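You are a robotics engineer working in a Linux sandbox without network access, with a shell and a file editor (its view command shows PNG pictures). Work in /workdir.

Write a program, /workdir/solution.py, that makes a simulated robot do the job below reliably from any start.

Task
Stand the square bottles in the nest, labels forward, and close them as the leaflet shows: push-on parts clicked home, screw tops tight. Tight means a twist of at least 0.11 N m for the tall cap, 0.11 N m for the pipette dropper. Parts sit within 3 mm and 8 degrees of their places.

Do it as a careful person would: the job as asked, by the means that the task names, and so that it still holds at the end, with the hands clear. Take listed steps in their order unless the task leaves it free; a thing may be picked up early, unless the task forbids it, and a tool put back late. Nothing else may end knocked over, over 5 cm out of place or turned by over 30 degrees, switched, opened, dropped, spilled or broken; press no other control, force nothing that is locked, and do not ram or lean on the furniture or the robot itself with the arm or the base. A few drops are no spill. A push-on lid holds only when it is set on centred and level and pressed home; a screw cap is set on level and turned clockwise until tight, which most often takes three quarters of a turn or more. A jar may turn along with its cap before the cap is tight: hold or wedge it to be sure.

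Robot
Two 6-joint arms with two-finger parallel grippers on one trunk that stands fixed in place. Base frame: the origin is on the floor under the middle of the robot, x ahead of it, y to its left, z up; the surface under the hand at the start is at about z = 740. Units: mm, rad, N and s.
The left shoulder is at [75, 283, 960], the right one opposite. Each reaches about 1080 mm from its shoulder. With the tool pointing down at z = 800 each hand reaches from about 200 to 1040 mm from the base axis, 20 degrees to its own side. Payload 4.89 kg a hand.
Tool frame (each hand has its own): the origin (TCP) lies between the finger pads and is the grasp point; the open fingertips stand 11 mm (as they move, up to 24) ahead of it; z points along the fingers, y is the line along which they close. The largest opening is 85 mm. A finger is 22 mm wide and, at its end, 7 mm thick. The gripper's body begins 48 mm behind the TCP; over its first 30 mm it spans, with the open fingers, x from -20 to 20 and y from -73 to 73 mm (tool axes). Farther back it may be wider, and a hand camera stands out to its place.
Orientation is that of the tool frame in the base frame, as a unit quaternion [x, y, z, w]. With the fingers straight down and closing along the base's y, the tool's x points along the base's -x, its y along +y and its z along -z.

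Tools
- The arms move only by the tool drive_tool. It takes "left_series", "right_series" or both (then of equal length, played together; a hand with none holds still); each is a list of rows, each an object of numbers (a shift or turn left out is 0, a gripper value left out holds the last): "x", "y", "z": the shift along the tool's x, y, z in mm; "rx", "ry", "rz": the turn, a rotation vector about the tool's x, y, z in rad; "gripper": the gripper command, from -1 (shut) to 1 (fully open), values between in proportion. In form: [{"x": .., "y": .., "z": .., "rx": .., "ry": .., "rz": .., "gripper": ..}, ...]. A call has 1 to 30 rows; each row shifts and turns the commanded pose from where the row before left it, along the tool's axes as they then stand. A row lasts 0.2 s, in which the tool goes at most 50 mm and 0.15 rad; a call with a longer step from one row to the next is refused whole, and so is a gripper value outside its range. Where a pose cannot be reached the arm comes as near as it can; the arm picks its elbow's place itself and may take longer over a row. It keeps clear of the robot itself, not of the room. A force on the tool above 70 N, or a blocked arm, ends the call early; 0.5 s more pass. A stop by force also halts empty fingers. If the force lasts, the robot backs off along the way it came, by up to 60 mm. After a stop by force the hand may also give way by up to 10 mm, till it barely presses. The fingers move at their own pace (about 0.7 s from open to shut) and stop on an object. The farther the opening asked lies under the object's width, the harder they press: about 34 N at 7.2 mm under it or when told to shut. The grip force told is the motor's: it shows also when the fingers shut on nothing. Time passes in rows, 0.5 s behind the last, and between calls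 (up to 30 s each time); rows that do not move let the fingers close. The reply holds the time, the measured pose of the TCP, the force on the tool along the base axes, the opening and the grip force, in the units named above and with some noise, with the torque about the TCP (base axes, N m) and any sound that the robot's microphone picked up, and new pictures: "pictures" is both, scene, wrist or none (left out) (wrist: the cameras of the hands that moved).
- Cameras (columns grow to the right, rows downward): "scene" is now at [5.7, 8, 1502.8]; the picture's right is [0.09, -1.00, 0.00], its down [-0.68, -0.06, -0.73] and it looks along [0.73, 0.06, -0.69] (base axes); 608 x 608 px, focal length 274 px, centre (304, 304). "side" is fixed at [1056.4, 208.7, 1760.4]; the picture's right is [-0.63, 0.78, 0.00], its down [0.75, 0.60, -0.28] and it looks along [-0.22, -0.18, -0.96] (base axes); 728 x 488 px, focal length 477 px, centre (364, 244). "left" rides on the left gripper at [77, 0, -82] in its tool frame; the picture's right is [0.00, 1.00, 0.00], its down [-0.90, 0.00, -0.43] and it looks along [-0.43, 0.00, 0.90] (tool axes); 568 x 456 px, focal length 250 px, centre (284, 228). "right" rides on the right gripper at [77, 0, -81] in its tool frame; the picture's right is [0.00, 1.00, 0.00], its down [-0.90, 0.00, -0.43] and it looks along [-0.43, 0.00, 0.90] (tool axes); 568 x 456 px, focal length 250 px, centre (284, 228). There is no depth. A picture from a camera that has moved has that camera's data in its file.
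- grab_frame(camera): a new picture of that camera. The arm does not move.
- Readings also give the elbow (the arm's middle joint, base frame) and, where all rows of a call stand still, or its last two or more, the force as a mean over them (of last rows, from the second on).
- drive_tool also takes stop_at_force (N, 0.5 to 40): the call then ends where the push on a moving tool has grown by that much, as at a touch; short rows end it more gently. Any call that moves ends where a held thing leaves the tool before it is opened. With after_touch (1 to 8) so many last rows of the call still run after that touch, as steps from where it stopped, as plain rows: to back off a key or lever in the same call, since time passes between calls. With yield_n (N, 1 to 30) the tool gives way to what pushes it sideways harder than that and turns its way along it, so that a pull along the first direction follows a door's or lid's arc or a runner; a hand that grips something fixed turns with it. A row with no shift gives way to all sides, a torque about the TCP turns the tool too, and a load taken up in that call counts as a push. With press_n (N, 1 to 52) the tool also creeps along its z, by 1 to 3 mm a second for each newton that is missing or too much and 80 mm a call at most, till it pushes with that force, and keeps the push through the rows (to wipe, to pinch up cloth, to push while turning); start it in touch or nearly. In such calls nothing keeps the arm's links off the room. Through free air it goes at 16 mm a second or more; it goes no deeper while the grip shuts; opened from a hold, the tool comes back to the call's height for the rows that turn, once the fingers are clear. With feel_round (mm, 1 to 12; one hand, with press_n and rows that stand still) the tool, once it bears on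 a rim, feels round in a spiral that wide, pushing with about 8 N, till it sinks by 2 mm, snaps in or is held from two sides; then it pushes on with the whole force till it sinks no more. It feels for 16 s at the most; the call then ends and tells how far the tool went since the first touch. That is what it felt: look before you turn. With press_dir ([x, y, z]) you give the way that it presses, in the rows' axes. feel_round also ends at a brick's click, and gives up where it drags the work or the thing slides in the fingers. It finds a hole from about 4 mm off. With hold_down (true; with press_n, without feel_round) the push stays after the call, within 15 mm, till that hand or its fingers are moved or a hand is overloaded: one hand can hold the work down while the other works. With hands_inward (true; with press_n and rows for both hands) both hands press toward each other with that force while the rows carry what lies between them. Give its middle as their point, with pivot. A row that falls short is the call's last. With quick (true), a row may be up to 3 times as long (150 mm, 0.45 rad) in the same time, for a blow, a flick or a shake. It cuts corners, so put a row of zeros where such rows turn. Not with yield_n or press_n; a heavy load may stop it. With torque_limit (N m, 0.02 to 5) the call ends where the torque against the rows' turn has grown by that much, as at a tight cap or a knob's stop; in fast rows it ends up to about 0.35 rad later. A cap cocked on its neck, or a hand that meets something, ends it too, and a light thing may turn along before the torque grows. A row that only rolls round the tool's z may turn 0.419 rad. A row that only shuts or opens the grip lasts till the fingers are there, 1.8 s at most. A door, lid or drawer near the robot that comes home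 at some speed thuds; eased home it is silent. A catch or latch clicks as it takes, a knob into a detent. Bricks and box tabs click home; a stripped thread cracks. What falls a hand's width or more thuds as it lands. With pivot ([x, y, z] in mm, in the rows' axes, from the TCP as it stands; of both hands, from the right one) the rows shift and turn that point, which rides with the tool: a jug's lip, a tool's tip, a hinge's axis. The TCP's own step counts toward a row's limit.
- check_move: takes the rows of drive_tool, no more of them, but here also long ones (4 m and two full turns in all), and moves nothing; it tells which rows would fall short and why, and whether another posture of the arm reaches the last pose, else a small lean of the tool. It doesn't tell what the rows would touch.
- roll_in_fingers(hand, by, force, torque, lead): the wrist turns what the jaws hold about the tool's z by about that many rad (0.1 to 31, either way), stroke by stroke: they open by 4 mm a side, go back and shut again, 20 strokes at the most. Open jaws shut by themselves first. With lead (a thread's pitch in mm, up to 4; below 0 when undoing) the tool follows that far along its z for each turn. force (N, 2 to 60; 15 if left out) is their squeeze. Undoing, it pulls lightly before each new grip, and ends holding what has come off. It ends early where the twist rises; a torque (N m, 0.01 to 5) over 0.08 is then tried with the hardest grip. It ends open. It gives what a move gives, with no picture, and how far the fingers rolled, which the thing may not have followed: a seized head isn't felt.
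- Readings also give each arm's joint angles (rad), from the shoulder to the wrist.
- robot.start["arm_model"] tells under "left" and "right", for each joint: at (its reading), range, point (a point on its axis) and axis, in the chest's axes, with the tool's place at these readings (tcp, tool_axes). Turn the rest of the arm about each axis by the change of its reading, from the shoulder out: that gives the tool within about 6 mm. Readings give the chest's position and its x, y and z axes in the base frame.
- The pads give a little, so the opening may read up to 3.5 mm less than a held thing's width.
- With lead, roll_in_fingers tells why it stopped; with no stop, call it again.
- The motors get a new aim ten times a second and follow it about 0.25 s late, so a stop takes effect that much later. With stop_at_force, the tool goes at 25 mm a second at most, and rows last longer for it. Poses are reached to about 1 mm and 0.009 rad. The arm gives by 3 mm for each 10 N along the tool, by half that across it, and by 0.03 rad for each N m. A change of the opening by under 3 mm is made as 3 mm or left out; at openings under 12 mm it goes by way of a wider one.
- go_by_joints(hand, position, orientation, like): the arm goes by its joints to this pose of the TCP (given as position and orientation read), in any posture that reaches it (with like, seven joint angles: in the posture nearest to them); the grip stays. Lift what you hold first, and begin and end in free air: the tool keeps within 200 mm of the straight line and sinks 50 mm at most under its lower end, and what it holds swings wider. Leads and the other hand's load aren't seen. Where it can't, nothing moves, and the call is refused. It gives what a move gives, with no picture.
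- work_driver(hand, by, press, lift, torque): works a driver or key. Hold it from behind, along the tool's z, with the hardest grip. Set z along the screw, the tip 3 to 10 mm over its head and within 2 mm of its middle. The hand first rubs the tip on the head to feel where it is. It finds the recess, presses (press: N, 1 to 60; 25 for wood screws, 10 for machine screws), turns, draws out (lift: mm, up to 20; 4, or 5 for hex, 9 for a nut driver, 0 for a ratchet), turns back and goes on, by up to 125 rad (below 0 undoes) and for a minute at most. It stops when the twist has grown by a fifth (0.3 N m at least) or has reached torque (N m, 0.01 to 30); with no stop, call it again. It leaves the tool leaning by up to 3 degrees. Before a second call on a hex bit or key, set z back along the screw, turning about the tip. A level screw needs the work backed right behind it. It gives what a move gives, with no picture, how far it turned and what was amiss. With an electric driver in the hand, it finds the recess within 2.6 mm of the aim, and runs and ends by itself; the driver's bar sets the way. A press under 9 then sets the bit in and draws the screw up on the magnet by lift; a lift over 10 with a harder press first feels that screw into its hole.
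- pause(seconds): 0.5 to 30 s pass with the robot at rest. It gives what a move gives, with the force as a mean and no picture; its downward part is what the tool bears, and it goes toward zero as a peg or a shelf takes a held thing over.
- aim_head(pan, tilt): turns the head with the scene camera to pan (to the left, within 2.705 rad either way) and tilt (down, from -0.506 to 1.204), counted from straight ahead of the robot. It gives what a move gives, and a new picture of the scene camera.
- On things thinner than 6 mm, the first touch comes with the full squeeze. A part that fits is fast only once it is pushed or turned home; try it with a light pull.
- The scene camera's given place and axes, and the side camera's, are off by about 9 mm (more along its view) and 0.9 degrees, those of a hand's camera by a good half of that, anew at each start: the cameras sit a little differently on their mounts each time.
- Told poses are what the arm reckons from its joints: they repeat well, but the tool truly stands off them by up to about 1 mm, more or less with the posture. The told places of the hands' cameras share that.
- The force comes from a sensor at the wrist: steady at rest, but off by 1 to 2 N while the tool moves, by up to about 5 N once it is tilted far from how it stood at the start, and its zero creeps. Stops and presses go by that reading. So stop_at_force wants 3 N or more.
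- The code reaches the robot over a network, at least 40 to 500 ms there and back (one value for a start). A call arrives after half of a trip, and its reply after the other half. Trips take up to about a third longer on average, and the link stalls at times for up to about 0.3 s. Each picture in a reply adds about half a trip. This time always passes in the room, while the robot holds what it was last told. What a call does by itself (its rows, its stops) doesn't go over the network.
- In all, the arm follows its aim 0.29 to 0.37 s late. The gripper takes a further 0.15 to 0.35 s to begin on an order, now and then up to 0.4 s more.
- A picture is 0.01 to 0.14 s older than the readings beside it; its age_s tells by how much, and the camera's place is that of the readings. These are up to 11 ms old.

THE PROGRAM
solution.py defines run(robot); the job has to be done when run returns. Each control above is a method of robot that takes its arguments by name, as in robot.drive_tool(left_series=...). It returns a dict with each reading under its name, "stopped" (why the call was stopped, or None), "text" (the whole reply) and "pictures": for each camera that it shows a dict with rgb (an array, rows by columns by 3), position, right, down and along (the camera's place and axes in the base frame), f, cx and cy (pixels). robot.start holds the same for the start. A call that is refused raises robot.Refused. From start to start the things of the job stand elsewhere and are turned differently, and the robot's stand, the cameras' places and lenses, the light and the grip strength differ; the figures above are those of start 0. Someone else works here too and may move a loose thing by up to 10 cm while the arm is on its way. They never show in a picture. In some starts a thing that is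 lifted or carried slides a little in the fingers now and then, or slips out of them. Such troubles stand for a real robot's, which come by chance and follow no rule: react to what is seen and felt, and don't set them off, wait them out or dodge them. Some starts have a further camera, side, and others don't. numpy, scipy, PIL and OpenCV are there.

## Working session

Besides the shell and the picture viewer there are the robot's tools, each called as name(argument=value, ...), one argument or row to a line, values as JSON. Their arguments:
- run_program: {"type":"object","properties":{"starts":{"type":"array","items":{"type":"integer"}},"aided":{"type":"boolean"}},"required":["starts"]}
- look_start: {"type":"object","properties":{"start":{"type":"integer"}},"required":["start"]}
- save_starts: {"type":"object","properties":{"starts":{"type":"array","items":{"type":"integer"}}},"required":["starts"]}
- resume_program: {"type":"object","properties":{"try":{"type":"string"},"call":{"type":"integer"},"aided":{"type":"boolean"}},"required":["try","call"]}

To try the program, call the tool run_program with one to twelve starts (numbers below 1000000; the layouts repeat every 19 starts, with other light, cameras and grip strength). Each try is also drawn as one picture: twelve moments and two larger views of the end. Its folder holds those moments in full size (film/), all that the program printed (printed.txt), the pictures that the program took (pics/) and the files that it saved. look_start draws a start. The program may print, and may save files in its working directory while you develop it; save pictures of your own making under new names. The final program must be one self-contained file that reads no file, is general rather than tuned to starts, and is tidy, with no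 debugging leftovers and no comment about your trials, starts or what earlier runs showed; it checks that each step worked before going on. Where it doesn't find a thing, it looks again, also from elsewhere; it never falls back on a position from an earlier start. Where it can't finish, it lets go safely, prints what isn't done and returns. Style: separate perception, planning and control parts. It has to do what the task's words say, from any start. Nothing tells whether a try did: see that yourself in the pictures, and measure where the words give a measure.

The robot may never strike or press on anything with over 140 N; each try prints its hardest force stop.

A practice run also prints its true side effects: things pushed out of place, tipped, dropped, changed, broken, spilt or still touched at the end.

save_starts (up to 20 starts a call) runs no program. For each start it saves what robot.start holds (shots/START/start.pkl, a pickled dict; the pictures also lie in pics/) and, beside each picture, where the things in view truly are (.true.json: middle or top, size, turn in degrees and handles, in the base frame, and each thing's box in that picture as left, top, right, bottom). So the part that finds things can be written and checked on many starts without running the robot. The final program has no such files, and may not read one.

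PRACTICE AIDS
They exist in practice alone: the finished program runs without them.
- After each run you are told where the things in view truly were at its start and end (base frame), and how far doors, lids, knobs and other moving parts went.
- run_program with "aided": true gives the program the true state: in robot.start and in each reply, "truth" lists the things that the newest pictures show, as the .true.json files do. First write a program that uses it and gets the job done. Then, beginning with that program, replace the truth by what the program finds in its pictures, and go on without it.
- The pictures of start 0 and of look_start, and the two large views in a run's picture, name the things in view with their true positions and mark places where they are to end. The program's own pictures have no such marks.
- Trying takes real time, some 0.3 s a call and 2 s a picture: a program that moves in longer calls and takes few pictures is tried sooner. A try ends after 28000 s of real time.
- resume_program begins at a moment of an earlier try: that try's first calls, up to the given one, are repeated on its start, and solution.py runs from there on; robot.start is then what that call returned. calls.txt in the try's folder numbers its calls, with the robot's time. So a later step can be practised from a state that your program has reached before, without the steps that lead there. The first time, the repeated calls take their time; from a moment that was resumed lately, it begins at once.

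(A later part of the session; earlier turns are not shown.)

```bash
cd /workdir && cat src/c4_search.py src/d1_paths.py
```

```text
# ======================================================================================================
# Perception: finding things
# ======================================================================================================

class Scene:
    """Where the board, the leaflet, other clutter and the things of the job are known to be."""

    def __init__(self):
        self.board, self.leaflet, self.clutter, self.poses = None, None, [], {}

    @property
    def nest(self):
        return self.board @ NEST_ON_BOARD

    def seat(self, name):
        """The pose that a thing is to end in."""
        step = STEPS[name]
        return (self.nest if step.base == "nest" else self.poses[step.base]) @ frame(at=step.seat)

    def ground(self, points):
        """The height of the table, the board or the nest under the points."""
        local = carry(inverse(self.board), points) * [1, 1, 0]
        on_nest = NEST.holds(local - NEST_ON_BOARD[0, 3] * EX + 20 * EZ)
        return self.board[2, 3] + BOARD.height * BOARD.holds(local + EZ) + NEST.height * on_nest

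    def screens(self, *without):
        """The solids that stand on the table and the board, but for the named things."""
        solids = [s.placed(self.nest) for s in NEST.solids + NEST_FOOT.solids]
        solids += [s.placed(self.board) for s in HOLDERS + SIDE_BENCH]
        if self.leaflet is not None and "leaflet" not in without:
            solids += [s.placed(self.leaflet) for s in LEAFLET.solids]
        if "clutter" not in without:
            solids += self.clutter
        return solids + [s.placed(pose) for name, pose in self.poses.items() if name not in without
                         for s in SHAPES[name].solids]

    def obstacles(self, *without):
        return [s.placed(self.board) for s in [TABLE] + BOARD.solids] + self.screens(*without)


class Sight:
    """A view, with a mask of where it shows a given level free of the grippers and of some solids."""

    CELL = 4

    def __init__(self, view, level, solids=()):
        self.view = view
        pixels = np.stack(np.meshgrid(*(np.arange(0, n, self.CELL) for n in view.size)), -1)
        blocked = hidden(view, view.on_level(pixels, level).reshape(-1, 3), solids).reshape(pixels.shape[:2])
        self.mask = cv2.erode((~blocked & view.contains(pixels)).astype(np.float32), np.ones((3, 3)))

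    def paint_at(self, points, paints):
        """The evidence for the paints at points in space, and how far each point is in sight."""
        pixels = self.view.project(points)
        return self.view.paint_at(pixels, paints), sample(self.mask, pixels / self.CELL)


def climb(score, pose, about, spreads, rounds=4, count=150):
    """A random search for a better score near a pose; `about` is a point in the pose's own frame."""
    rng = np.random.default_rng(0)
    for i in range(rounds):
        steps = rng.normal(size=(count, 6)) * spreads * 0.7 ** i * (np.arange(count) > 0)[:, None]
        rotation = Rotation.from_rotvec(np.radians(steps[:, 3:])).as_matrix() @ pose[:3, :3]
        tries = frame(rotation, carry(pose, about) + steps[:, :3] - rotation @ about)
        scores = score(tries)
        pose = tries[scores.argmax()]
    return pose, scores.max()


def find_plate(views, shape, paint, poses, spreads):
    """The best of many poses for a large flat shape, with its paint inside its edges and not outside; its score."""
    sights = [Sight(view, TABLE_HEIGHT) for view in views]
    half = np.array([shape.radius, shape.radius + shape.stretch, 0])
    rim = np.array([(x, y, 0) for x, y in zip(*grid(*2 * [np.linspace(-1, 1, 6)])) if max(abs(x), abs(y)) == 1])

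    def score(tries, band):
        points = carry(tries, np.vstack([rim * (half - band), rim * (half + band)]) + shape.height * EZ)
        found = [sight.paint_at(points, PAINTS.index(paint)) for sight in sights]
        votes = sum(seen * (np.minimum(evidence, 0.5) - 0.25) for evidence, seen in found)
        return (votes[:, :len(rim)].sum(1) - 0.5 * votes[:, len(rim):].sum(1)) / len(rim)

    scores = np.concatenate([score(chunk, 30) for chunk in np.array_split(poses, len(poses) // 3000 + 1)])
    return max((climb(lambda tries: score(tries, 9), poses[i], np.zeros(3), spreads, 6)
                for i in np.argsort(-scores)[:4]), key=SECOND)


def find_board(views):
    x, y, turn = grid(np.arange(450, 1000, 20), np.arange(-340, 341, 20), np.arange(-40, 41, 8))
    poses = frame(spin(EZ, turn), np.stack([x, y, 0 * x + TABLE_HEIGHT], 1))
    return find_plate(views, BOARD, "board", poses, [12, 12, 0, 0, 0, 3])


def find_leaflet(views, scene):
    """The leaflet's pose, upright or on its back, and the share of its outline that edges bear out."""
    x, y, turn = grid(np.arange(-380, 300, 35), np.arange(-455, 456, 35), np.arange(0, 360, 15))
    places = scene.board @ frame(spin(EZ, turn), np.stack([x, y, 0 * x], 1))
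    fits = []
    for posture, lean in ((LEAFLET_UPRIGHT, 0.01), (LEAFLET_ON_ITS_BACK, 2)):
        spreads = [15, 15, 4 * lean, lean, lean, 5]
        pose, score = find_plate(views, LEAFLET, "white", places @ posture, spreads)
        fits.append((score, *fit_pose(views, LEAFLET, pose, spreads, (8, 5, 3, 2), spacing=8)))
    return max(fits, key=lambda fit: fit[0] * fit[2])[1:]


def work_area(scene, step):
    """A grid of points on the table."""
    x, y = np.meshgrid(*(np.arange(*span, step) for span in WORK_AREA), indexing="ij")
    return carry(scene.board, np.stack([x, y, 0 * x], -1))


def mean_evidence(sights, points, paint):
    """The evidence for a paint at the points, averaged over the views that show them, near views counting most."""
    total, weights = 0, 1e-3
    for sight in sights:
        evidence, seen = sight.paint_at(points, paint)
        weight = seen * (200 / length(points - sight.view.eye)) ** 2
        total, weights = total + weight * evidence, weights + weight
    return (total / (weights + 0.1)).astype(np.float32)


def find_clutter(views, scene):
    """Cylinders that cover a cloth or the like beside the board."""
    step = 5
    points = work_area(scene, step) + 20 * EZ
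    sights = [Sight(view, points[0, 0, 2], scene.screens("clutter")) for view in views]
    pale = (mean_evidence(sights, points, PAINTS.index("white")) > 0.3) & (scene.ground(points) <= scene.board[2, 3])
    pale = cv2.morphologyEx(pale.astype(np.uint8), cv2.MORPH_CLOSE, np.ones((3, 3)))
    depth, solids = step * cv2.distanceTransform(pale, cv2.DIST_L2, 5), []
    while depth.max() > 19 and len(solids) < 12:
        radius, centre = min(depth.max(), 90), points.reshape(-1, 3)[depth.argmax()]
        solids.append(Solid(frame(at=centre), (radius, radius, min(radius + 5, 55)), radius))
        depth[length(points - centre) + depth < radius + 18] = 0
    return solids


def paint_score(sights, shape, poses):
    """For each pose, the mean evidence for the shape's paints over the area that it would cover in the views."""
    points, normals, paints = shape.skin(90)
    world, total, weights = carry(poses, points), 0, 0.03 * len(points)
    for sight in sights:
        toward = (inverse(poses) @ [*sight.view.eye, 1])[:, None, :3] - points
        distance = length(toward)
        evidence, seen = sight.paint_at(world, paints)
        facing = (toward * normals).sum(2) / distance
        weight = seen * (paints >= 0) * np.clip(3 * facing, 0, 1) * (200 / distance) ** 2
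        total, weights = total + (weight * evidence).sum(1), weights + weight.sum(1)
    return total / weights


def resting_poses(name, spot, scene):
    """Poses in which a thing could stand or lie about a spot."""
    shape = SHAPES[name]
    offsets = np.linspace(-1, 1, 5) * shape.radius * (0.8 if name in BOTTLES else 0.5)
    lying, poses = axes_from(heading(np.arange(0, 360, 12)), EZ), []
    postures = [(lying, shape.radius), (spin(EZ, np.arange(0, 90, 15 if name in BOTTLES else 90)), shape.waist)]
    if name in BOTTLES:
        postures.append((lying @ spin(EZ, 45), 1.3 * shape.radius))
    for rotations, height in postures:
        x, y, i = grid(offsets, offsets, range(len(rotations)))
        waists = spot + np.stack([x, y, 0 * x], 1)
        waists[:, 2] = scene.ground(waists) + height
        poses.append(frame(rotations[i], waists - shape.waist * rotations[i, :, 2]))
    return np.concatenate(poses)


def resting_spreads(pose):
    """How far a thing that rests about this way may be off: one that stands does so upright."""
    return [3, 3, 0.5, 1, 1, 12] if abs(pose[2, 2]) > 0.9 else [3, 3, 1, 12, 12, 12]


def likely_spots(sights, name, scene, near, radius, count):
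    """The places where all paints of a thing come together best."""
    shape, step = SHAPES[name], 5
    points = work_area(scene, step)
    points[..., 2] = scene.ground(points) + shape.radius
    paints = set(shape.paints) - {-1}
    blur = shape.radius / step * (0.2 + 0.25 * len(paints))
    strength = np.prod([cv2.GaussianBlur(mean_evidence(sights, points, paint), (0, 0), blur) for paint in paints], 0)
    if near is not None:
        strength *= length((points - near)[..., :2]) < radius
    spots, floor = [], max(0.1 ** len(paints), strength.max() * 0.45 ** len(paints))
    while len(spots) < count and strength.max() > floor:
        spots.append(points.reshape(-1, 3)[strength.argmax()])
        strength[length(points - spots[-1]) < 2 * shape.radius + 5] = 0
    return spots


def nearest_views(views, point, solids, count):
    showing = [view for view in views
               if view.contains(view.project(point), 8) and not hidden(view, point[None], solids)[0]]
    return sorted(showing, key=lambda view: length(view.eye - point))[:count]


def search(views, name, scene, near=None, radius=0.0):
    """Candidates for a loose thing's pose, each with its score from 0 to 1, the best first."""
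    shape, solids, found = SHAPES[name], scene.screens(name), []
    sights = {view: Sight(view, scene.board[2, 3] + 8 + shape.radius, solids) for view in views}
    for spot in likely_spots(sights.values(), name, scene, near, radius, 8 if near is None else 3):
        close = nearest_views(views, spot, solids, 4)
        if not close:
            continue
        score = partial(paint_score, [sights[view] for view in close], shape)
        poses = resting_poses(name, spot, scene)
        scores, fits = score(poses), []
        floor = 0.75 * scores.max()
        while len(fits) < (10 if shape.height < 40 else 5) and scores.max() > max(floor, 0.15):
            pose = poses[scores.argmax()]
            scores[(length(turn_between(pose, poses)) < 0.47) & (np.abs(poses[:, 2, 3] - pose[2, 3]) < 4)] = 0
            pose, _ = climb(score, pose, shape.waist * EZ, [3, 3, 0, 0, 0, 4], 3, 60)
            pose, _ = fit_pose(close, shape, pose, [5, 5, 0.2, 3, 3, 15], (6, 4), solids, spacing=3)
            pose, support = fit_pose(close, shape, pose, resting_spreads(pose), (4, 3, 2), solids)
            fits.append((pose, support * score(pose[None])[0]))
        found += fits
    found.sort(key=lambda fit: -fit[1])
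    middles = [shape.middle(pose) for pose, _ in found]
    return [fit for i, fit in enumerate(found) if all(length(m - middles[i]) > shape.height for m in middles[:i])]


def right_way_round(views, name, pose, solids):
    """The lookalike of a pose that the thing's marks bear out, or None if the views leave it open."""
    poses = pose @ lookalikes(name)
    if name not in MARKS:
        return pose
    light, dark, facing = np.swapaxes(np.array(MARKS[name], float), 0, 1)
    contrast, seen = np.zeros(len(poses)), np.zeros(len(poses))
    for (i, candidate), view in itertools.product(enumerate(poses), views):
        points = carry(candidate, [light, dark])
        pixels, toward = view.project(points), view.eye - points[0]
        squareness = (unit(toward) * (facing @ candidate[:3, :3].T)).sum(1)
        weight = np.clip(squareness - 0.25, 0, 0.4) * (200 / length(toward)) ** 2 / 3
        weight *= view.contains(pixels).all(0) & ~hidden(view, points[0], solids) & ~hidden(view, points[1], solids)
        lightness = np.log(sample(view.smooth, pixels) + 6).mean(-1)
        contrast[i] += weight @ np.clip(lightness[0] - lightness[1], -0.1, 0.6)
        seen[i] += weight.sum()
    contrast /= seen + 0.1
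    best, second = np.argsort(-contrast)[:2]
    if contrast[best] > max(contrast[second], 0) + (0.25 if name in BOTTLES else 0.09):
        return poses[best]
    ruled_out = (seen > 0.5) & (contrast < (0.12 if name in BOTTLES else 0.03))
    return poses[ruled_out.argmin()] if ruled_out.sum() == len(poses) - 1 and seen[~ruled_out] < 0.1 else None
# ======================================================================================================
# Planning: the arms, collisions and paths
# ======================================================================================================

class Arm:
    """Closed-form kinematics of one arm. The left arm is worked out as the mirror image of a right one."""

    def __init__(self, hand, start):
        model = start["arm_model"][hand]
        mirror = 1.0 if hand == "right" else -1.0
        self.mirror = np.diag([1.0, mirror, 1.0, 1.0])
        points = (np.array(model["point"] + [model["tcp"]]) + start["chest position"]) * [1, mirror, 1]
        base, _, _, elbow, wrist1, wrist2, flange, tcp = points
        inward = heading(90 + np.degrees(model["at"][0]))
        link = unit(np.array(model["axis"][5]) * [1, mirror, 1])
        self.base = base
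        self.upper, self.fore = length(np.cross(elbow - base, inward)), length(wrist1 - elbow)
        self.offset = (wrist2 - base) @ inward
        self.wrist = abs((flange - wrist2) @ link)
        self.tool = length(np.cross(tcp - wrist2, link))
        self.limits = np.delete(np.array(model["range"]), 2, 0) + np.outer([.05, .05, .25, .08, .1, .08], [1, -1])
        self.limits[4, 0] = np.pi - self.limits[4, 1]

    def joints(self, poses):
        """The joint angles for tool poses, and whether each is within reach."""
        poses = self.mirror @ poses @ self.mirror
        centre = poses[..., :3, 3] - self.tool * poses[..., :3, 2] - self.base
        radius = np.maximum(length(centre[..., :2]), self.offset + 1)
        pan = np.arctan2(centre[..., 1], centre[..., 0]) - np.arcsin(self.offset / radius)
        hand = spin(EZ, -np.degrees(pan)) @ poses[..., :3, :3] @ TOOL_DOWN
        pitch = np.arctan2(hand[..., 0, 2], hand[..., 2, 2])
        out = np.sqrt(radius ** 2 - self.offset ** 2) - self.wrist * np.cos(pitch)
        up = centre[..., 2] + self.wrist * np.sin(pitch)
        bend = (out ** 2 + up ** 2 - self.upper ** 2 - self.fore ** 2) / (2 * self.upper * self.fore)
        elbow = np.arccos(np.clip(bend, -1, 1))
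        lift = np.arctan2(out, up) - np.arctan2(self.fore * np.sin(elbow), self.upper + self.fore * np.cos(elbow))
        q = np.stack([pan, lift, elbow, lift + elbow - pitch, np.arccos(np.clip(-hand[..., 1, 2], -1, 1)),
                      np.arctan2(-hand[..., 1, 0], hand[..., 1, 1])], -1)
        return q, ((q > self.limits[:, 0]) & (q < self.limits[:, 1])).all(-1)

    def rotations(self, q):
        """The tool's orientation at these joint angles."""
        d = np.degrees(q).T
        hand = spin(EZ, d[0]) @ spin(EY, d[1] + d[2] - d[3]) @ spin(EX, 90 - d[4]) @ spin(EZ, -d[5]) @ TOOL_DOWN
        return self.mirror[:3, :3] @ hand @ self.mirror[:3, :3]

    def balls(self, q):
        """Centres and radii of balls that cover the links, for a stack of postures."""
        out, inward = heading(np.degrees(q[:, 0])), heading(90 + np.degrees(q[:, 0]))

        def leaning(angle):
            return np.sin(angle)[:, None] * out + np.cos(angle)[:, None] * EZ

        elbow = self.base + self.upper * leaning(q[:, 1])
        wrist1 = elbow + self.fore * leaning(q[:, 1] + q[:, 2])
        wrist2 = wrist1 + self.offset * inward
        link = leaning(q[:, 1] + q[:, 2] - q[:, 3] + np.pi / 2)
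        tubes = [(wrist2 - 18 * link, wrist2 + self.wrist * link, 43, 43, 5),
                 (wrist1 + 45 * inward, wrist2 - 35 * inward, 43, 43, 3)]
        tubes += [(wrist1 + a * inward, elbow + b * inward, 49, 66, 11) for a, b in ((-24, 0), (30, 42))]
        tubes += [(elbow + a * inward, (2 * self.base + elbow) / 3 + a * inward, 68, 68, 8) for a in (108, 174)]
        centres = np.concatenate([np.linspace(a, b, n, axis=1) for a, b, _, _, n in tubes], 1)
        return centres @ self.mirror[:3, :3], np.concatenate([np.linspace(*tube[2:]) for tube in tubes])

    def way(self, a, b):
        """Poses along a straight line of the TCP, with the wrist turning the way that its joints allow."""
        qa, qb = self.joints(a)[0], self.joints(b)[0]
        count = int(max(length(b[:3, 3] - a[:3, 3]) / 12, np.abs(qb - qa).max() / 0.07)) + 3
        poses = blend(a, b, np.linspace(0, 1, count))
        if length(turn_between(a, b)) > 0.3 or np.abs(qb - qa).max() > 2:
            poses[:, :3, :3] = self.rotations(np.linspace(qa, qb, count))
        return poses

    def strain(self, q):
        """A cost that grows toward a stretched elbow and toward the ends of the wrist's ranges."""
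        room = np.minimum(q - self.limits[:, 0], self.limits[:, 1] - q)
        return (np.clip(1 - room / 0.35, 0, 1) ** 2).sum(-1)


class Space:
    """What one hand, at a given opening and with what it holds, has to keep clear of."""

    ARM_MARGIN, BODY_MARGIN, OTHER_ARM_MARGIN, FAR = 10.0, 4.0, 25.0, 30.0

    def __init__(self, arm, solids, opening, load=None, other_balls=None):
        self.arm, self.solids, self.other_balls = arm, solids, other_balls
        centres, radii = hand_balls(round(opening))
        radii = radii + self.BODY_MARGIN * (radii > 5)
        self.camera_balls = np.flatnonzero(centres[:, 0] > 60)
        if load is not None:
            centres, radii = np.vstack([centres, load[0]]), np.concatenate([radii, load[1]])
        self.centres, self.radii = centres, radii

    def clearance(self, poses):
        """For each tool pose the least gap to anything, FAR at most; minus infinity if it is out of reach."""
        poses = poses.reshape(-1, 4, 4)
        q, within = self.arm.joints(poses)
        gaps = np.full(len(poses), -np.inf)
        for chunk in np.array_split(np.flatnonzero(within), within.sum() // 400 + 1):
            if len(chunk):
                gaps[chunk] = self._gaps(poses[chunk], q[chunk])
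        return gaps

    def _gaps(self, poses, q):
        hand = carry(poses, self.centres)
        links, link_radii = self.arm.balls(q)
        centres = np.concatenate([hand, links], 1)
        radii = np.concatenate([self.radii, link_radii + self.ARM_MARGIN])
        low, high = centres.min(0), centres.max(0)
        middle, spread = (low + high) / 2, (high - low) / 2 + radii[:, None] + self.FAR
        own = length(hand[:, self.camera_balls, None] - links[:, None, 5:30]) - link_radii[5:30]
        gaps = np.minimum(3 * (own.min((1, 2)) - 22), self.FAR)
        for solid in self.solids:
            reach = np.abs(solid.pose[:3, :3]) @ solid.half
            near = (np.abs(middle - solid.pose[:3, 3]) < spread + reach).all(1)
            if near.any():
                gaps = np.minimum(gaps, (solid.distance(centres[:, near]) - radii[near]).min(1))
        if self.other_balls is not None:
            others, other_radii = self.other_balls
            other_radii = other_radii + self.OTHER_ARM_MARGIN
            near = (np.abs(middle[:, None] - others) < spread[:, None] + other_radii[:, None]).all(2)
            i, j = np.nonzero(near & (radii > 1)[:, None])
            if len(i):
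                gaps = np.minimum(gaps, (length(centres[:, i] - others[j]) - radii[i] - other_radii[j]).min(1))
        return gaps

    def clearance_along(self, *stages):
        """The least clearance over several stacks of poses; later stacks are tried only where there is hope."""
        gaps = self.clearance(stages[0])
        for poses in stages[1:]:
            alive = gaps > 0
            gaps[alive] = np.minimum(gaps[alive], self.clearance(poses[alive]))
        return gaps

    def _is_free(self, poses, margin, ends):
        """Whether a way keeps the margin; near the path's two ends, as little as they have will do."""
        q = self.arm.joints(poses)[0]
        if np.abs(np.diff(q, axis=0)).max() > 0.45:
            return False
        need = np.full(len(poses), float(margin))
        for end, gap in ends:
            away = distance_between(end, poses)
            need = np.minimum(need, gap - 0.3 + 0.15 * away if np.isfinite(gap) else np.where(away < 40, gap, margin))
        return (self.clearance(poses) >= need).all()

    def _stations(self, start, goal, extra, rng):
        """Poses that a path may go through."""
        stations = []
        for end, other in ((start, goal), (goal, start)):
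            inward = unit((self.arm.base - end[:3, 3]) * [1, 1, 0])
            stations += [backed(end, 50), backed(end, 110)]
            for rise in (30, 70, 120, 200, 300):
                stations += [shifted(end, rise * EZ), shifted(end, rise * (EZ + 0.5 * inward)),
                             frame(other[:3, :3], end[:3, 3] + rise * EZ)]
        direct = self.arm.way(start, goal)
        for _ in range(extra):
            rotation = direct[rng.integers(len(direct)), :3, :3]
            if rng.random() < 0.4:
                rotation = axes_from(-EZ, np.cross(rotation[:, 1], -EZ))
            at = direct[rng.integers(len(direct)), :3, 3] + rng.uniform([-150, -150, 0], [120, 150, 320])
            stations.append(frame(rotation, at))
        return np.array(stations)

    def path(self, start, goal):
        """A list of straight ways from start to goal (a lazy roadmap search), or None."""
        rng = np.random.default_rng(0)
        ends = [(end, self.clearance(end)[0]) for end in (start, goal)]
        for margin, extra in ((18, 20), (12, 60), (5, 120)):
            stations = self._stations(start, goal, extra, rng)
            nodes = np.concatenate([[start, goal], stations[self.clearance(stations) > margin / 2]])
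            q, at = self.arm.joints(nodes)[0], nodes[:, :3, 3]
            cost = np.hypot(length(at[:, None] - at), 90 * length(q[:, None, 3:] - q[:, 3:])) + 30
            done, queue = {0: []}, [(cost[0, j] + cost[j, 1], cost[0, j], 0, j) for j in range(1, len(nodes))]
            heapq.heapify(queue)
            for _ in range(2500):
                if not queue:
                    break
                _, spent, i, j = heapq.heappop(queue)
                if j in done:
                    continue
                way = self.arm.way(nodes[i], nodes[j])
                if not self._is_free(way, margin, ends):
                    continue
                done[j] = done[i] + [way]
                if j == 1:
                    return done[j]
                for k in set(range(len(nodes))) - set(done):
                    heapq.heappush(queue, (spent + cost[j, k] + cost[k, 1], spent + cost[j, k], j, k))
        return None


def view_poses(target, distances, directions, rows=(-0.55, -0.2)):
    """Tool poses whose camera has the target clear above the fingers, with each one's direction from the target."""
    index, distance, row, roll = grid(range(len(directions)), distances, rows, np.arange(0, 360, 20))
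    toward = unit(np.asarray(directions, float))[index]
    in_picture = axes_from(np.stack([0 * row, row, 0 * row + 1], -1), EX)
    rotation = axes_from(-toward, EY + 0.01 * EX) @ spin(EZ, roll) @ np.swapaxes(in_picture, 1, 2)
    return frame(rotation, target + distance[:, None] * toward) @ inverse(CAMERA_MOUNT), toward


def dome(leans, step=20):
    """Directions that lean from the vertical by the given angles, to all sides."""
    lean, azimuth = grid(leans, np.arange(0, 360, step))
    keep = (lean > 0) | (azimuth == 0)
    return (heading(azimuth) * np.sin(np.radians(lean))[:, None] + np.cos(np.radians(lean))[:, None] * EZ)[keep]
```

```bash
cd /workdir && cat src/d2_grasps.py src/e_control.py
```

```text
# ======================================================================================================
# Planning: grasps and transfers
# ======================================================================================================

STAND_OFF = 45.0
GRASP = np.dtype([("pose", float, (4, 4)), ("width", float), ("opening", float), ("approach", float, 3),
                  ("cost", float)])


@dataclass
class Transfer:
    """A way to take a thing to a goal pose."""
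    hand: str
    grasp: np.ndarray      # the tool's pose in the thing's frame
    width: float
    opening: float
    approach: np.ndarray   # where the tool comes from, in its own frame
    goal: np.ndarray
    cost: float
    final: bool = False


def levelled(name, pose):
    """A round thing's pose, turned about its own axis so that its x axis points up, or ahead if it stands."""
    if name in BOTTLES:
        return pose
    return frame(axes_from(pose[:3, 2], EX if abs(pose[2, 2]) > 0.9 else EZ), pose[:3, 3])


def aligned(name, pose, earlier):
    """A round thing's pose, turned about its own axis to agree with an earlier one."""
    return pose if name in BOTTLES else frame(axes_from(pose[:3, 2], earlier[:3, 0]), pose[:3, 3])


def load_balls(name, grasp):
    """Small balls, in the tool frame, on a thing that is held."""
    points = carry(inverse(grasp), SHAPES[name].skin(50)[0])
    return points, np.full(len(points), 1.5)


def grasp_family(shape, rotations, width, band, cost):
    """Grasps at these orientations that put a stretch of the shape's axis between the pads; firmer ones cost less."""
    tip, span = fingertip(width), band[1] - band[0]
    i, side, across, depth = grid(range(len(rotations)), (0, 180), np.linspace(-8, 8, 7), [1.6, 3, 4.5, 6, 8, 11, 17])
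    poses = (frame(rotations[i] @ spin(EZ, side), np.mean(band) * EZ)
             @ frame(at=np.stack([across, 0 * across, depth - tip], 1)))
    axis = carry(inverse(poses), np.linspace(*band, 15)[:, None] * EZ)
    margins = np.minimum(PAD_HALF_WIDTH - np.abs(axis[..., 0]), tip - axis[..., 2])
    hold = np.minimum(np.clip(margins / 6, 0, 1).mean(1) * max(span / 19, 1), 1)
    centres, radii = hand_balls(round(width))
    gaps = np.min([(s.distance(carry(poses, centres)) - radii + 1.3 * (radii < 5)).min(1) for s in shape.solids], 0)
    grasps = np.zeros(len(poses), GRASP)
    grasps["pose"], grasps["width"] = poses, width
    grasps["cost"] = cost + 40 * (1 - hold) + 80 * (1 - hold) ** 2 + 0.3 * np.abs(across)
    return grasps[(hold > 0.2) & (gaps > 0)]


@lru_cache(maxsize=None)
def basic_grasps(name):
    """A thing's grasps but for turns about its axis: across it, across its corners and from end to end."""
    shape, band, spare = SHAPES[name], STEPS[name].band, STEPS[name].spare
    leaning = spin(EY, [0, 10, 20, 27, 35, 45, 55, 65, 78, 90, 102, 114, 126, 138, 150]) @ TOOL_DOWN
    families = [grasp_family(shape, leaning, 2 * shape.radius, band, 0)]
    if name in BOTTLES:
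        families.append(grasp_family(shape, spin(EZ, 45) @ leaning[5:], 2.6 * shape.radius, band, 45))
    elif shape.height < FULL_OPENING - 15:
        families.append(grasp_family(shape, axes_from([-EX], EY), shape.height, 2 * [shape.height / 2], 20))
    if spare:
        families.append(grasp_family(shape, leaning[[0, 4, 7, 9]], spare[0], spare[1:], 80))
    return np.concatenate(families)


def varied(grasps, count):
    """The few cheapest grasps of each orientation."""
    grasps = grasps[np.argsort(grasps["cost"])]
    tally, keep = Counter(), []
    for rotation in grasps["pose"][:, :3, :3].round(2).reshape(-1, 9):
        tally[tuple(rotation)] += 1
        keep.append(tally[tuple(rotation)] <= count)
    return grasps[keep]


def picks(name, pose, space_for, failed):
    """The grasps by which one hand can take a thing, each with the opening and the way to come in with."""
    basic, standing = basic_grasps(name), abs(pose[2, 2]) > 0.9
    turns = range(0, 360, 90) if name in BOTTLES else range(0, 360, 15) if standing else range(-54, 55, 9)
    grasps = np.tile(varied(basic, 8) if standing else basic, (len(turns), 1))
    grasps["pose"] = frame(spin(EZ, turns))[:, None] @ grasps["pose"]
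    upward = pose[2, :3] @ grasps["pose"][..., :3, :3]
    grasps["cost"] += 45 * np.abs(upward[..., 1])
    grasps = grasps[(upward[..., 2] < -0.25) & (np.abs(upward[..., 1]) < 0.55)]
    for tool in failed:
        grasps["cost"] += np.clip(50 - 1.5 * distance_between(tool, pose @ grasps["pose"]), 0, None)
    found = [grasps[:0]]
    for width in np.unique(grasps["width"]):
        family = grasps[grasps["width"] == width]
        for slack, penalty in ((4, 20), (8, 7), (15, 0)):
            space, tools = space_for(width + slack), pose @ family["pose"]
            gaps = space.clearance(tools)
            family, tools, gaps = family[gaps > 0.1], tools[gaps > 0.1], gaps[gaps > 0.1]
            chosen = family.copy()
            chosen["opening"] = width + slack
            chosen["cost"] += penalty + 8 * np.maximum(2.5 - gaps, 0)
            chosen["cost"] += 12 * space.arm.strain(space.arm.joints(tools)[0])
            chosen = varied(chosen, 10)
            for swerve in (0, -25, 25, -55, 55):
                approach, tools = spin(EY, swerve) @ (-STAND_OFF * EZ), pose @ chosen["pose"]
                free = space.clearance_along(*(tools @ frame(at=k * approach) for k in (1, 0.6, 0.3, 0.12))) > 1
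                chosen["approach"] = approach
                found.append(chosen[free])
                chosen = chosen[~free]
    return np.concatenate(found)


def transfers(name, pose, picks_by_hand, goals, goal_costs, space_for):
    """The ways in which either hand can take a thing to one of the goals, the best first."""
    found = []
    for hand, grasps in picks_by_hand.items():
        grasps = varied(grasps, max(2, 400 // len(goals)))[:40000 // len(goals)]
        if not len(grasps):
            continue
        i, j = grid(range(len(grasps)), range(len(goals)))
        arm, tools = space_for(hand, 0).arm, goals[j] @ grasps["pose"][i]
        q, within = arm.joints(tools)
        roll = np.abs(q - arm.joints(pose @ grasps["pose"])[0][i])[:, 5]
        costs = (grasps["cost"][i] + goal_costs[j] + 12 * arm.strain(q) + 1.5 * roll
                 + 0.3 * angle_between(tools[:, :3, 2], -EZ)
                 + (0.02 if hand == "right" else -0.02) * (backed(tools, 250)[:, 1, 3] + pose[1, 3]))
        order = np.flatnonzero(within & (tools[:, 2, 2] < 0.05))
        order = order[np.argsort(costs[order])][:5000]
        for width in np.unique(grasps["width"]):
            k = order[grasps["width"][i[order]] == width]
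            k = k[space_for(hand, width + 1).clearance(tools[k]) > 0.1]
            k = k[space_for(hand, width + 8).clearance_along(
                shifted(tools[k], 2 * EZ), backed(tools[k], STAND_OFF), shifted(tools[k], 90 * EZ)) > 0.5]
            found += [Transfer(hand, *grasps[i[n]].item()[:4], goals[j[n]], costs[n]) for n in k[:300]]
    return sorted(found, key=lambda transfer: transfer.cost)


def staging_poses(name, standing, scene, space_for):
    """Standing or lying poses on open ground from which a thing is easy to take, with their costs."""
    shape, points = SHAPES[name], work_area(scene, 20).reshape(-1, 3)
    points[:, 2] = scene.ground(points)
    even = np.all([scene.ground(points + 42 * way) == points[:, 2] for way in AROUND], 0)
    room = np.min([solid.distance(points + 5 * EZ) for solid in scene.screens(name)], 0)
    local = carry(inverse(scene.board), points)
    costs = (0.3 * np.clip(100 - room, 0, None) + 0.04 * np.abs(local[:, 0]) + 0.04 * np.abs(local[:, 1])
             + 0.1 * np.clip(length(points[:, :2]) - 820, 0, None) + np.where(even & (room > 45), 0, np.inf))
    if standing:
        postures, leans = frame(spin(EZ, np.arange(0, 360, 30))), (0,)
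    else:
        postures, leans = frame(axes_from(AROUND, EZ), shape.radius * EZ - shape.waist * AROUND), (30, 50)
    poses, pose_costs = [], []
    while len(poses) < 10 and np.isfinite(costs.min()):
        poses.append(shifted(postures, points[costs.argmin()]))
        pose_costs.append(costs.min())
        costs[length(points - points[costs.argmin()]) < 85] = np.inf
    poses, pose_costs = np.concatenate(poses), np.repeat(pose_costs, len(postures))
    lean, swing = grid(leans, (-25, 0, 25))
    next_grasps = backed(frame(spin(EX, swing * (lean > 0)) @ spin(EY, lean) @ TOOL_DOWN, shape.waist * EZ), 45)
    ease = np.mean([np.any([space_for(hand, 45).clearance(poses @ grasp @ frame(spin(EZ, side))) > 6
                            for hand in HANDS for side in (0, 180)], 0) for grasp in next_grasps], 0)
    return poses[ease > 0.3], (pose_costs + 50 * (1 - ease))[ease > 0.3]


def ways_into_seat(name, pose, picks_by_hand, scene, space_for):
    """Transfers into a thing's seat. A push-on part may be let go a little short of it."""
    turn, short = grid([0] if name in BOTTLES else range(0, 360, 15), (0, 3, 6) if STEPS[name].ledge else [0])
    across = {hand: grasps[np.abs(grasps["width"] - 2 * SHAPES[name].radius) < 3]
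              for hand, grasps in picks_by_hand.items()}
    seats = scene.seat(name) @ frame(spin(EZ, turn), short[:, None] * EZ)
    return [replace(plan, final=True) for plan in transfers(name, pose, across, seats, 2 * short, space_for)]


def ways_to_ground(name, pose, picks_by_hand, scene, space_for, extra, to_beat=np.inf):
    """Transfers to open ground, at an extra cost. A bottle is stood up if it can be; all else is laid down."""
    found = []
    for standing in [True, False] if name in BOTTLES else [False, True] if name in MARKS else [False]:
        if min([plan.cost for plan in found] + [to_beat]) > extra:
            goals, costs = staging_poses(name, standing, scene, space_for)
            if name in BOTTLES and not standing:
                goals = goals @ inverse(max(lookalikes(name), key=lambda turn: (pose @ turn)[2, 0]))
            if len(goals):
                found += transfers(name, pose, picks_by_hand, goals, costs + extra, space_for)
        extra += 60 if name in BOTTLES else 200
    return sorted(found, key=lambda plan: plan.cost)


def plan_transfers(name, pose, scene, space_for, may_seat, detour_cost, failed=()):
    """Transfers of a loose thing, the best first: into its seat, or else to where it can be taken better.

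    Grasps near the tool poses that have failed before cost more.
    """
    by_hand = {hand: picks(name, pose, partial(space_for, hand), failed) for hand in HANDS}
    found = ways_into_seat(name, pose, by_hand, scene, space_for) if may_seat else []
    found += ways_to_ground(name, pose, by_hand, scene, space_for, detour_cost, found[0].cost if found else np.inf)
    return sorted(found, key=lambda plan: plan.cost)


def poses_from_above(point, space, all_round):
    """Upright tool poses at a point, the best first, with their costs. The wrist may have to turn all round."""
    tools = frame(spin(EZ, np.arange(0, 360, 15)) @ TOOL_DOWN, point)
    q, gaps = space.arm.joints(tools)[0], space.clearance_along(tools, backed(tools, STAND_OFF))
    costs = 2 * np.abs(q[:, 5]) + 12 * space.arm.strain(q) + np.clip(12 - gaps, 0, None) - 3 * q[:, 2]
    if all_round:
        costs += 5 * np.clip(5 - gaps[np.isfinite(gaps)].min(initial=5), 0, None)
    return [(tools[i], costs[i]) for i in np.argsort(costs) if gaps[i] > 0]
# ======================================================================================================
# Control: the robot's calls
# ======================================================================================================

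class Trouble(Exception):
    """A step did not go as planned."""


class Rig:
    """The robot's arms, grippers and cameras, worked by poses in the base frame."""

    ROW_LIMIT = 30
    GIVE = 0.5  # how far the aim lies beyond a tool that presses, for each newton

    def __init__(self, robot):
        self.robot, self.reply, self.clicks = robot, robot.start, 0
        self.arms = {hand: Arm(hand, robot.start) for hand in HANDS}
        self.lenses = {hand: Lens(CAMERA_MOUNT) for hand in HANDS}
        self._aims = {hand: self._told(hand) for hand in HANDS}

    def _call(self, control, **arguments):
        try:
            reply = getattr(self.robot, control)(**arguments)
        except self.robot.Refused as refusal:
            raise Trouble(f"the robot refused: {refusal}") from refusal
        self.clicks += any(sound in str(reply.get("heard")) for sound in ("snap", "click"))
        return reply

    def _told(self, hand):
        return frame(Rotation.from_quat(self.reply[hand + "_orientation"]).as_matrix(), self.reply[hand + "_position"])

    def _reckon(self, hand, slack=0.0):
        """Sets a hand's aim to where it stands, as far as the two differ by more than the arm's usual error."""
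        told, aim = self._told(hand), self._aims[hand]
        rotation = (told if length(turn_between(told, aim)) > 0.018 else aim)[:3, :3]
        self._aims[hand] = frame(rotation, (told if length((told - aim)[:3, 3]) > slack else aim)[:3, 3])

    def pose(self, hand):
        return shifted(self._told(hand), self.lenses[hand].bias)

    def aim(self, hand):
        """The pose that the hand was last told to take."""
        return shifted(self._aims[hand], self.lenses[hand].bias)

    def opening(self, hand):
        return self.reply[hand + "_grip_width"]

    def balls(self, hand, later=()):
        """Balls that cover an arm and its hand as they stand, and as they will at some later tool poses."""
        tools = np.array([self.pose(hand), *later])
        q = self.arms[hand].joints(tools)[0]
        q[0] = np.delete(self.reply[hand + "_joint angles"], 2)
        (links, link_radii), (centres, radii) = self.arms[hand].balls(q), hand_balls(round(self.opening(hand)))
        return (np.concatenate([links, carry(tools, centres[::-3])], 1).reshape(-1, 3),
                np.tile(np.concatenate([link_radii, radii[::-3] + 8]), len(tools)))

    def view(self, hand):
        """A new picture from a hand that is at rest."""
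        picture = self._call("grab_frame", camera=hand)["pictures"][hand]
        carrier = frame(picture_pose(picture)[:3, :3] @ CAMERA_MOUNT[:3, :3].T, self._told(hand)[:3, 3])
        other = inverse(self.pose(hand)) @ self.pose(OTHER[hand])
        screens = hand_solids(self.opening(hand)) + [s.placed(other) for s in hand_solids(self.opening(OTHER[hand]))]
        return View(picture, carrier, self.lenses[hand], screens)

    def head_view(self, aim=None):
        """The head's picture from the start, or a new one at a pan and a tilt."""
        reply = self._call("aim_head", pan=aim[0], tilt=aim[1]) if aim else self.robot.start
        picture = reply["pictures"]["scene"]
        return View(picture, np.eye(4), Lens(picture_pose(picture)))

    def grip(self, hand, opening):
        """Drives the fingers to an opening, by way of a wider one if it is near; tells the one that they reached."""
        change = abs(opening - self.opening(hand))
        if change > 1:
            openings = [opening + 7, opening] if change < 3.5 else [opening]
            rows = [{"gripper": float(np.clip(2 * value / FULL_OPENING - 1, -1, 1))} for value in openings]
            self.reply = self._call("drive_tool", **{hand + "_series": rows + [{}]})
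        return self.opening(hand)

    def drive(self, hand, poses, **options):
        """One call that takes the hand through the poses, a row for each; tells why it stopped, if it did."""
        poses = shifted(np.array(poses), -np.asarray(self.lenses[hand].bias))
        steps = inverse(np.concatenate([[self._aims[hand]], poses[:-1]])) @ poses
        values = np.hstack([steps[:, :3, 3].round(4), Rotation.from_matrix(steps[:, :3, :3]).as_rotvec().round(6)])
        rows = [dict(zip(("x", "y", "z", "rx", "ry", "rz"), map(float, row))) for row in values]
        self.reply = self._call("drive_tool", **{hand + "_series": rows}, **options)
        self._aims[hand] = poses[-1]
        if self.reply["stopped"]:
            self._reckon(hand)
        return self.reply["stopped"]

    def follow(self, hand, ways, pace=1.0):
        """Runs along straight ways, easing in and out of each, and comes to rest."""
        poses = []
        for way in ways:
            shift, turn = length(np.diff(way[:, :3, 3], axis=0)).max(), length(turn_between(way[:-1], way[1:])).max()
            count = int((len(way) - 1) * max(shift / 30, turn / 0.092) / pace) + 3
            s = np.arange(1, count + 1) / count
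            for place in (3 * s ** 2 - 2 * s ** 3) * (len(way) - 1):
                i = min(int(place), len(way) - 2)
                poses.append(blend(way[i], way[i + 1], [place - i])[0])
            poses.append(way[-1])
        poses += [poses[-1]]
        for i in range(0, len(poses), self.ROW_LIMIT):
            if self.drive(hand, poses[i:i + self.ROW_LIMIT]):
                raise Trouble(self.reply["stopped"])
        self._reckon(hand, 3.5)

    def line(self, hand, goal, pace=0.5):
        self.follow(hand, [blend(self.aim(hand), goal, [0, 1])], pace)

    def settle(self, hand, goal, within=0.4):
        """Takes out what the arm has fallen short of a pose by."""
        for _ in range(2):
            error = inverse(self.pose(hand)) @ goal
            if distance_between(error, np.eye(4)) > 14:
                raise Trouble("the arm did not get there")
            if length(error[:3, 3]) > within:
                self.drive(hand, 3 * [self.aim(hand) @ error])

    def feel(self, hand, shift, force, row=3.0):
        """Moves by a shift till the push on the tool has grown by a force; tells whether it did."""
        count = min(int(length(shift) / row) + 1, self.ROW_LIMIT - 1)
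        shares = np.minimum(np.arange(1, count + 2) / count, 1)
        return bool(self.drive(hand, shifted(self.aim(hand), shares[:, None] * shift), stop_at_force=force))

    def press(self, hand, force):
        """Pushes along the fingers with a force, which stays on till the hand moves."""
        self.drive(hand, 12 * [self.aim(hand)], press_n=force)
        self._reckon(hand)
        self._aims[hand] = backed(self._aims[hand], -self.GIVE * self.reply[hand + "_ft_force"][2])

    def screw(self, hand, by, squeeze, torque):
        """Turns what is between the fingers along its thread; tells how far, and whether the torque was reached."""
        self.reply = self._call("roll_in_fingers", hand=hand, by=by, force=squeeze, torque=torque,
                                lead=float(np.copysign(THREAD_PITCH, by)))
        self._aims[hand] = self._aims[hand] @ frame(axes_from(EZ, self._told(hand)[:3, 0] @ self._aims[hand][:3, :3]))
        self._reckon(hand)
        return self.reply["fingers rolled"], "torque asked" in str(self.reply["stopped"])


class Mover:
    """Moves the hands along paths that keep clear of the scene and of each other."""

    def __init__(self, rig, scene):
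        self.rig, self.scene = rig, scene
        self.headroom = 0.0  # kept over the whole table while things on it are not yet found

    def space(self, hand, opening=None, without=(), load=None, alone=False):
        solids = self.scene.obstacles(*without)
        if self.headroom:
            solids.append(Solid.between((-420, -700, 0), (420, 500, self.headroom)).placed(self.scene.board))
        return Space(self.rig.arms[hand], solids, self.rig.opening(hand) if opening is None else opening, load,
                     None if alone else self.rig.balls(OTHER[hand]))

    def go(self, hand, goal, space=None, pace=1.0):
        """Takes a hand to a goal; tells whether there was a free path."""
        if distance_between(self.rig.aim(hand), goal) < 1:
            return True
        ways = (space or self.space(hand)).path(self.rig.aim(hand), goal)
        trace("go", hand, ways)
        if ways:
            self.rig.follow(hand, ways, pace)
        return bool(ways)

    def reach(self, hand, goal, load=None, pace=1.0):
        """Takes a hand to a goal, with the other one making room if need be."""
        space = self.space(hand, load=load)
        if space.clearance(goal)[0] < 0 or not self.go(hand, goal, space, pace):
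            self.park(OTHER[hand])
            if not self.go(hand, goal, self.space(hand, load=load), pace):
                raise Trouble("there is no free path")

    def park(self, hand):
        """Takes a hand up and out to its own side."""
        side = 1 if hand == "left" else -1
        goal = frame(spin(EZ, -60 * side) @ TOOL_DOWN, (560, 520 * side, TABLE_HEIGHT + 380))
        for _ in range(3):
            if distance_between(self.rig.aim(hand), goal) < 20 or self.go(hand, goal):
                return
            self.rig.feel(hand, 20 * (EZ - self.rig.aim(hand)[:3, 2]), 8, 5)
        raise Trouble("the arm has no way out")
```

```bash
cd /workdir && cat src/f1_observer.py
```

```text
# ======================================================================================================
# Control: looking around
# ======================================================================================================

# Views for the right hand, mirrored for the left: the spot in the board's frame, then the camera's distance, its
# bearing and lean from the spot, and the turn of the fingers' line.
HIGH_VIEWS = [((-20, -190), 420, 0, 0, 80), ((-170, -100), 430, -40, 25, 145)]
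LOW_VIEWS = [((20, -20), 260, -30, 25, 150), ((130, -60), 270, -90, 10, 90), ((20, 0), 260, 180, 22, 0),
             ((-60, -200), 270, 60, 20, -70), ((130, -300), 280, 180, 5, 0), ((-70, -300), 280, 0, 10, 140)]
OUTER_VIEWS = [((20, -60), 200, 0, 35, 180), ((240, -90), 260, 180, 25, 0), ((220, -380), 280, 150, 20, -30),
               ((20, -170), 220, -90, 30, 90), ((-200, -380), 280, 30, 10, 180), ((-150, -90), 230, 0, 25, 180)]
SURE = 0.28


@dataclass
class Sighting:
    pose: np.ndarray
    oriented: bool  # whether its marks have shown which way round the thing is
    views: list


class Observer:
    """Moves the cameras about, finds the things in their pictures and keeps the scene up to date."""

    def __init__(self, mover):
        self.mover, self.rig, self.scene = mover, mover.rig, mover.scene
        self.overviews, self.leads = [], {}

    def look(self, hand, spot, distances, directions, cost_of, without=(), space=None):
        """A view of a spot from the pose that costs least, as far as one is within reach; else None."""
        space, eyes = space or self.mover.space(hand), spot + distances[0] * directions
        directions = directions[~np.any([solid.blocks(eyes, spot) for solid in self.scene.screens(*without)], 0)]
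        if not len(directions):
            return None
        poses, toward = view_poses(spot, distances, directions)
        q, within = space.arm.joints(poses)
        poses, toward, q = poses[within], toward[within], q[within]
        costs = (cost_of(poses, toward) + 15 * space.arm.strain(q) + 0.1 * angle_between(poses[:, :3, 2], -EZ)
                 + 0.3 * length((poses @ CAMERA_MOUNT)[:, :3, 3] - spot)
                 + 4 * length(q - space.arm.joints(self.rig.aim(hand))[0]))
        free = (pose for chunk in np.array_split(np.argsort(costs), len(costs) // 300 + 1)
                for pose in poses[chunk][space.clearance(poses[chunk]) > 14][::12])
        if any(self.mover.go(hand, pose, space) for pose in itertools.islice(free, 3)):
            return self.rig.view(hand)
        return None

    def another_view(self, hand, name, pose, views, bearing=np.zeros(3)):
        """A close view of a thing from as new a side as can be, or from about a given bearing."""
        shape = SHAPES[name]
        spot = shape.middle(pose) if pose[2, 2] < 0.9 or name in BOTTLES else carry(pose, 0.8 * shape.height * EZ)

        def cost_of(_, toward):
            apart = np.min([angle_between(toward, view.eye - spot) for view in views], 0, initial=65)
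            return np.abs(angle_between(toward, EZ) - 42) / 2 - 1.5 * apart - 200 * (toward @ bearing).clip(None, 0.7)

        return self.look(hand, spot, np.array([150, 190, 240]) + 0.6 * shape.height, dome([12, 26, 40, 52, 64]),
                         cost_of, [name, STEPS[name].base, *STEPS[name].after, "clutter"])

    def tour(self, hand, stops, headroom):
        """Views from a list of stops, keeping some headroom over the whole table."""
        side, views = 1 if hand == "right" else -1, []
        self.mover.headroom = headroom
        try:
            for (x, y), distance, bearing, lean, turn in stops:
                wanted, fingers = spin(EZ, side * bearing) @ spin(EY, lean) @ EZ, heading(90 + side * turn)

                def cost_of(poses, toward):
                    return angle_between(toward, wanted) + 0.5 * angle_between(poses[:, :3, 1], fingers)

                views.append(self.look(hand, carry(self.scene.board, (x, side * y, 60)), [distance - 50, distance + 10],
                                       dome([0, 12, 24, 36, 48]), cost_of, [*STEPS, "leaflet", "clutter"]))
            self.mover.park(hand)
        finally:
            self.mover.headroom = 0.0
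        return [view for view in views if view]

    def survey(self):
        """Finds the board, the leaflet and the loose things, and calibrates the hands' cameras on the board."""
        rig, scene, views, boards = self.rig, self.scene, {}, {}
        for hand in HANDS:
            rig.line(hand, shifted(rig.aim(hand), max(1, TABLE_HEIGHT + 350 - rig.aim(hand)[2, 3]) * EZ), 1)
            views[hand] = [rig.view(hand)]
        for head in (None, (0.0, 0.85), (0.4, 0.75), (-0.4, 0.75)):
            board, score = find_board([rig.head_view(head), *views["left"], *views["right"]])
            trace("board", board[:3, 3], score)
            if score > 0.1:
                scene.board = board
                break
        else:
            raise Trouble("the board is not to be seen")
        for hand in HANDS:
            views[hand] += self.tour(hand, HIGH_VIEWS, 270)
            scene.board = calibrate(views[hand], scene.board, [], (14, 10, 6, 3))
        leaflet, support = find_leaflet(views["left"] + views["right"], scene)
        scene.leaflet = leaflet if support > 0.3 else None
        cover = [] if scene.leaflet is None else [solid.placed(leaflet) for solid in LEAFLET.solids]
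        for hand in HANDS:
            views[hand] += self.tour(hand, LOW_VIEWS, 98)
            boards[hand] = calibrate(views[hand], scene.board, cover, (6, 3, 2, 2))
        middle = blend(boards["left"], boards["right"], [0.5])[0]
        scene.board = frame(axes_from(EZ, middle[:3, 0]), middle[:3, 3])
        for hand in HANDS:
            rig.lenses[hand].bias = scene.board[:3, 3] - boards[hand][:3, 3]
        trace("survey", scene.board[:3, 3], rig.lenses["left"].bias, "leaflet", leaflet[:3, 3], support)
        self.take_stock(views["left"][1:] + views["right"][1:], STEPS)

    def take_stock(self, views, names):
        """Notes where the views of the whole table suggest that the named things are."""
        self.overviews = views
        self.scene.clutter = find_clutter(views, self.scene)
        for name in names:
            self.scene.poses.pop(name, None)
        for name in (*BOTTLES, "dust cap", "pipette dropper", "pour spout", "tall cap", "drip insert"):
            if name in names:
                found = search(views, name, self.scene)
                trace("leads", name, found)
                self.leads[name] = [pose for pose, score in found if score > 0.12][:3]
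                if self.leads[name]:
                    self.scene.poses[name] = self.leads[name].pop(0)

    def locate(self, name, loose):
        """Finds a loose thing: where it was last seen, where else it seemed to be, or by going over the table."""
        for stops in (None, LOW_VIEWS, OUTER_VIEWS):
            if stops:
                for hand in HANDS:
                    self.mover.park(hand)
                self.take_stock([view for hand in HANDS for view in self.tour(hand, stops, 98)], loose)
            leads = ([self.scene.poses[name]] if name in self.scene.poses else []) + self.leads.pop(name, [])
            for lead in leads:
                sighting = self.inspect(name, lead)
                if sighting:
                    self.scene.poses[name] = sighting.pose
                    return sighting
        self.scene.poses.pop(name, None)
        return None

    def inspect(self, name, pose):
        """Looks closely at a loose thing that should be about a pose; None if it is not there."""
        shape, views, earlier, sighting = SHAPES[name], [], pose, None
        hands = list(HANDS if pose[1, 3] > 0 else HANDS[::-1])
        self.scene.poses[name] = pose
        while hands and len(views) < (6 if sighting else 4):
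            self.mover.park(OTHER[hands[0]])
            view = self.another_view(hands[0], name, pose, views)
            if view is None:
                hands.pop(0)
                continue
            views.append(view)
            best, score = (search(views[-3:], name, self.scene, shape.middle(pose), 130) + [(pose, 0)])[0]
            trace("seen", name, [view], best, score, pose)
            if score > 0.5 * SURE:
                pose = self.scene.poses[name] = best
            elif len(views) > 1:
                break
            if len(nearest_views(views[-3:], shape.middle(pose), [], 2)) > 1 and score > SURE:
                unmoved = name in BOTTLES and length(shape.middle(pose) - shape.middle(earlier)) < 6
                turned = right_way_round(views + int(unmoved) * self.overviews, name, pose, self.scene.screens(name))
                sighting = Sighting(levelled(name, pose if turned is None else turned), turned is not None, views[-3:])
                if sighting.oriented or name in BOTTLES and pose[2, 2] < 0.9:
                    break
        return sighting

    def recheck(self, name, hand, sighting):
        """The pose of a thing as the hand that is about to take it sees it; None if it is no longer there."""
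        shape, pose, view, solids = SHAPES[name], sighting.pose, self.rig.view(hand), self.scene.screens(name)
        seen, _ = fit_pose(sighting.views + [view, view], shape, pose, resting_spreads(pose), (4, 2), solids)
        support = fit_pose([view], shape, seen, 6 * [0.1], (2,), solids)[1]
        moved, better = fit_pose([view], shape, pose, [5, 5, 0.05, 0.2, 0.2, 10], (10, 6, 3, 2), solids)
        if better > support + 0.25:
            seen, support = moved, better - 0.15
        trace("pre", name, [view], seen, support, pose)
        return aligned(name, seen, pose) if support > 0.25 else None

    def measure_held(self, name, hand, grasp, base=None, later=()):
        """Looks, with both hands' cameras, how a thing sits in the fingers; gives the grasp that this makes.

        With a base (a shape and its pose), the thing is measured against that. The hand that looks on keeps clear
        of the tool poses that the other one is to take later.
        """
        rig, shape, solids = self.rig, SHAPES[name], self.scene.screens()
        tool = rig.pose(hand)
        pose, directions = tool @ inverse(grasp), dome([35, 50, 62, 74, 84])
        spot, points = shape.middle(pose), carry(pose, shape.skin(40)[0])
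        cover = solids + [solid.placed(tool) for solid in hand_solids(rig.opening(hand))]
        eyes, points = np.repeat(spot + 200 * directions, len(points), 0), np.tile(points, (len(directions), 1))
        covered = np.any([solid.blocks(points, eyes) for solid in cover], 0).reshape(len(directions), -1).mean(1)

        def cost_of(_, toward):
            return 120 * covered[(toward @ directions.T).argmax(1)] - 70 * np.abs(toward @ tool[:3, 1]).clip(0, 0.75)

        space = self.mover.space(OTHER[hand])
        space.solids += [solid.placed(pose).grown(10) for solid in shape.solids]
        space.other_balls = rig.balls(hand, later)
        other = self.look(OTHER[hand], spot, np.array([135, 175, 230]) + 0.6 * shape.height, directions[covered < 0.7],
                          cost_of, space=space)
        views = [view for view in (other, rig.view(hand)) if view]
        if base:
            views = [anchored(view, *base, [s.placed(pose).grown(2) for s in shape.solids]) for view in views]
        tool = rig.pose(hand)
        seen, support = fit_held(views, shape, tool, tool @ inverse(grasp), solids)
        trace("held", name, views, seen, support, pose)
        if support < 0.25:
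            raise Trouble("it cannot be made out in the fingers")
        return inverse(aligned(name, seen, pose)) @ tool

    def measure_seated(self, name, hand):
        """Looks at a thing that should be in or over its seat, moving the given hand if need be; else None."""
        shape, seat, solids = SHAPES[name], self.scene.seat(name), self.scene.screens(name)
        top = carry(seat, 0.8 * shape.height * EZ)
        near = [h for h in HANDS if length((self.rig.pose(h) @ CAMERA_MOUNT)[:3, 3] - top) < 300]
        views = nearest_views([self.rig.view(h) for h in near], top, self.scene.screens(*STEPS), 2)
        for _ in range(2):
            if len(views) < 2 or angle_between(views[-1].eye - top, views[-2].eye - top) < 30:
                views += filter(None, [self.another_view(hand, name, seat, views)])
        if not views:
            raise Trouble("its seat cannot be seen")
        pose, support = max((fit_pose(views, shape, shifted(seat, (STEPS[name].rest + rise) * EZ), [2, 2, 3, 4, 4, 4],
                                      (5, 3, 2), solids) for rise in (0, -3, 5, 11, 20)), key=SECOND)
        trace("seated", name, views, pose, support, seat)
        if support < 0.33:
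            return None
        if name not in BOTTLES:
            return Sighting(levelled(name, pose), True, views)
        turned = right_way_round(views, name, pose, solids)
        if turned is None:
            views += filter(None, [self.another_view(hand, name, pose, [], seat[:3, 0])])
            turned = right_way_round(views, name, pose, solids)
        return Sighting(pose if turned is None else turned, True, views)
```

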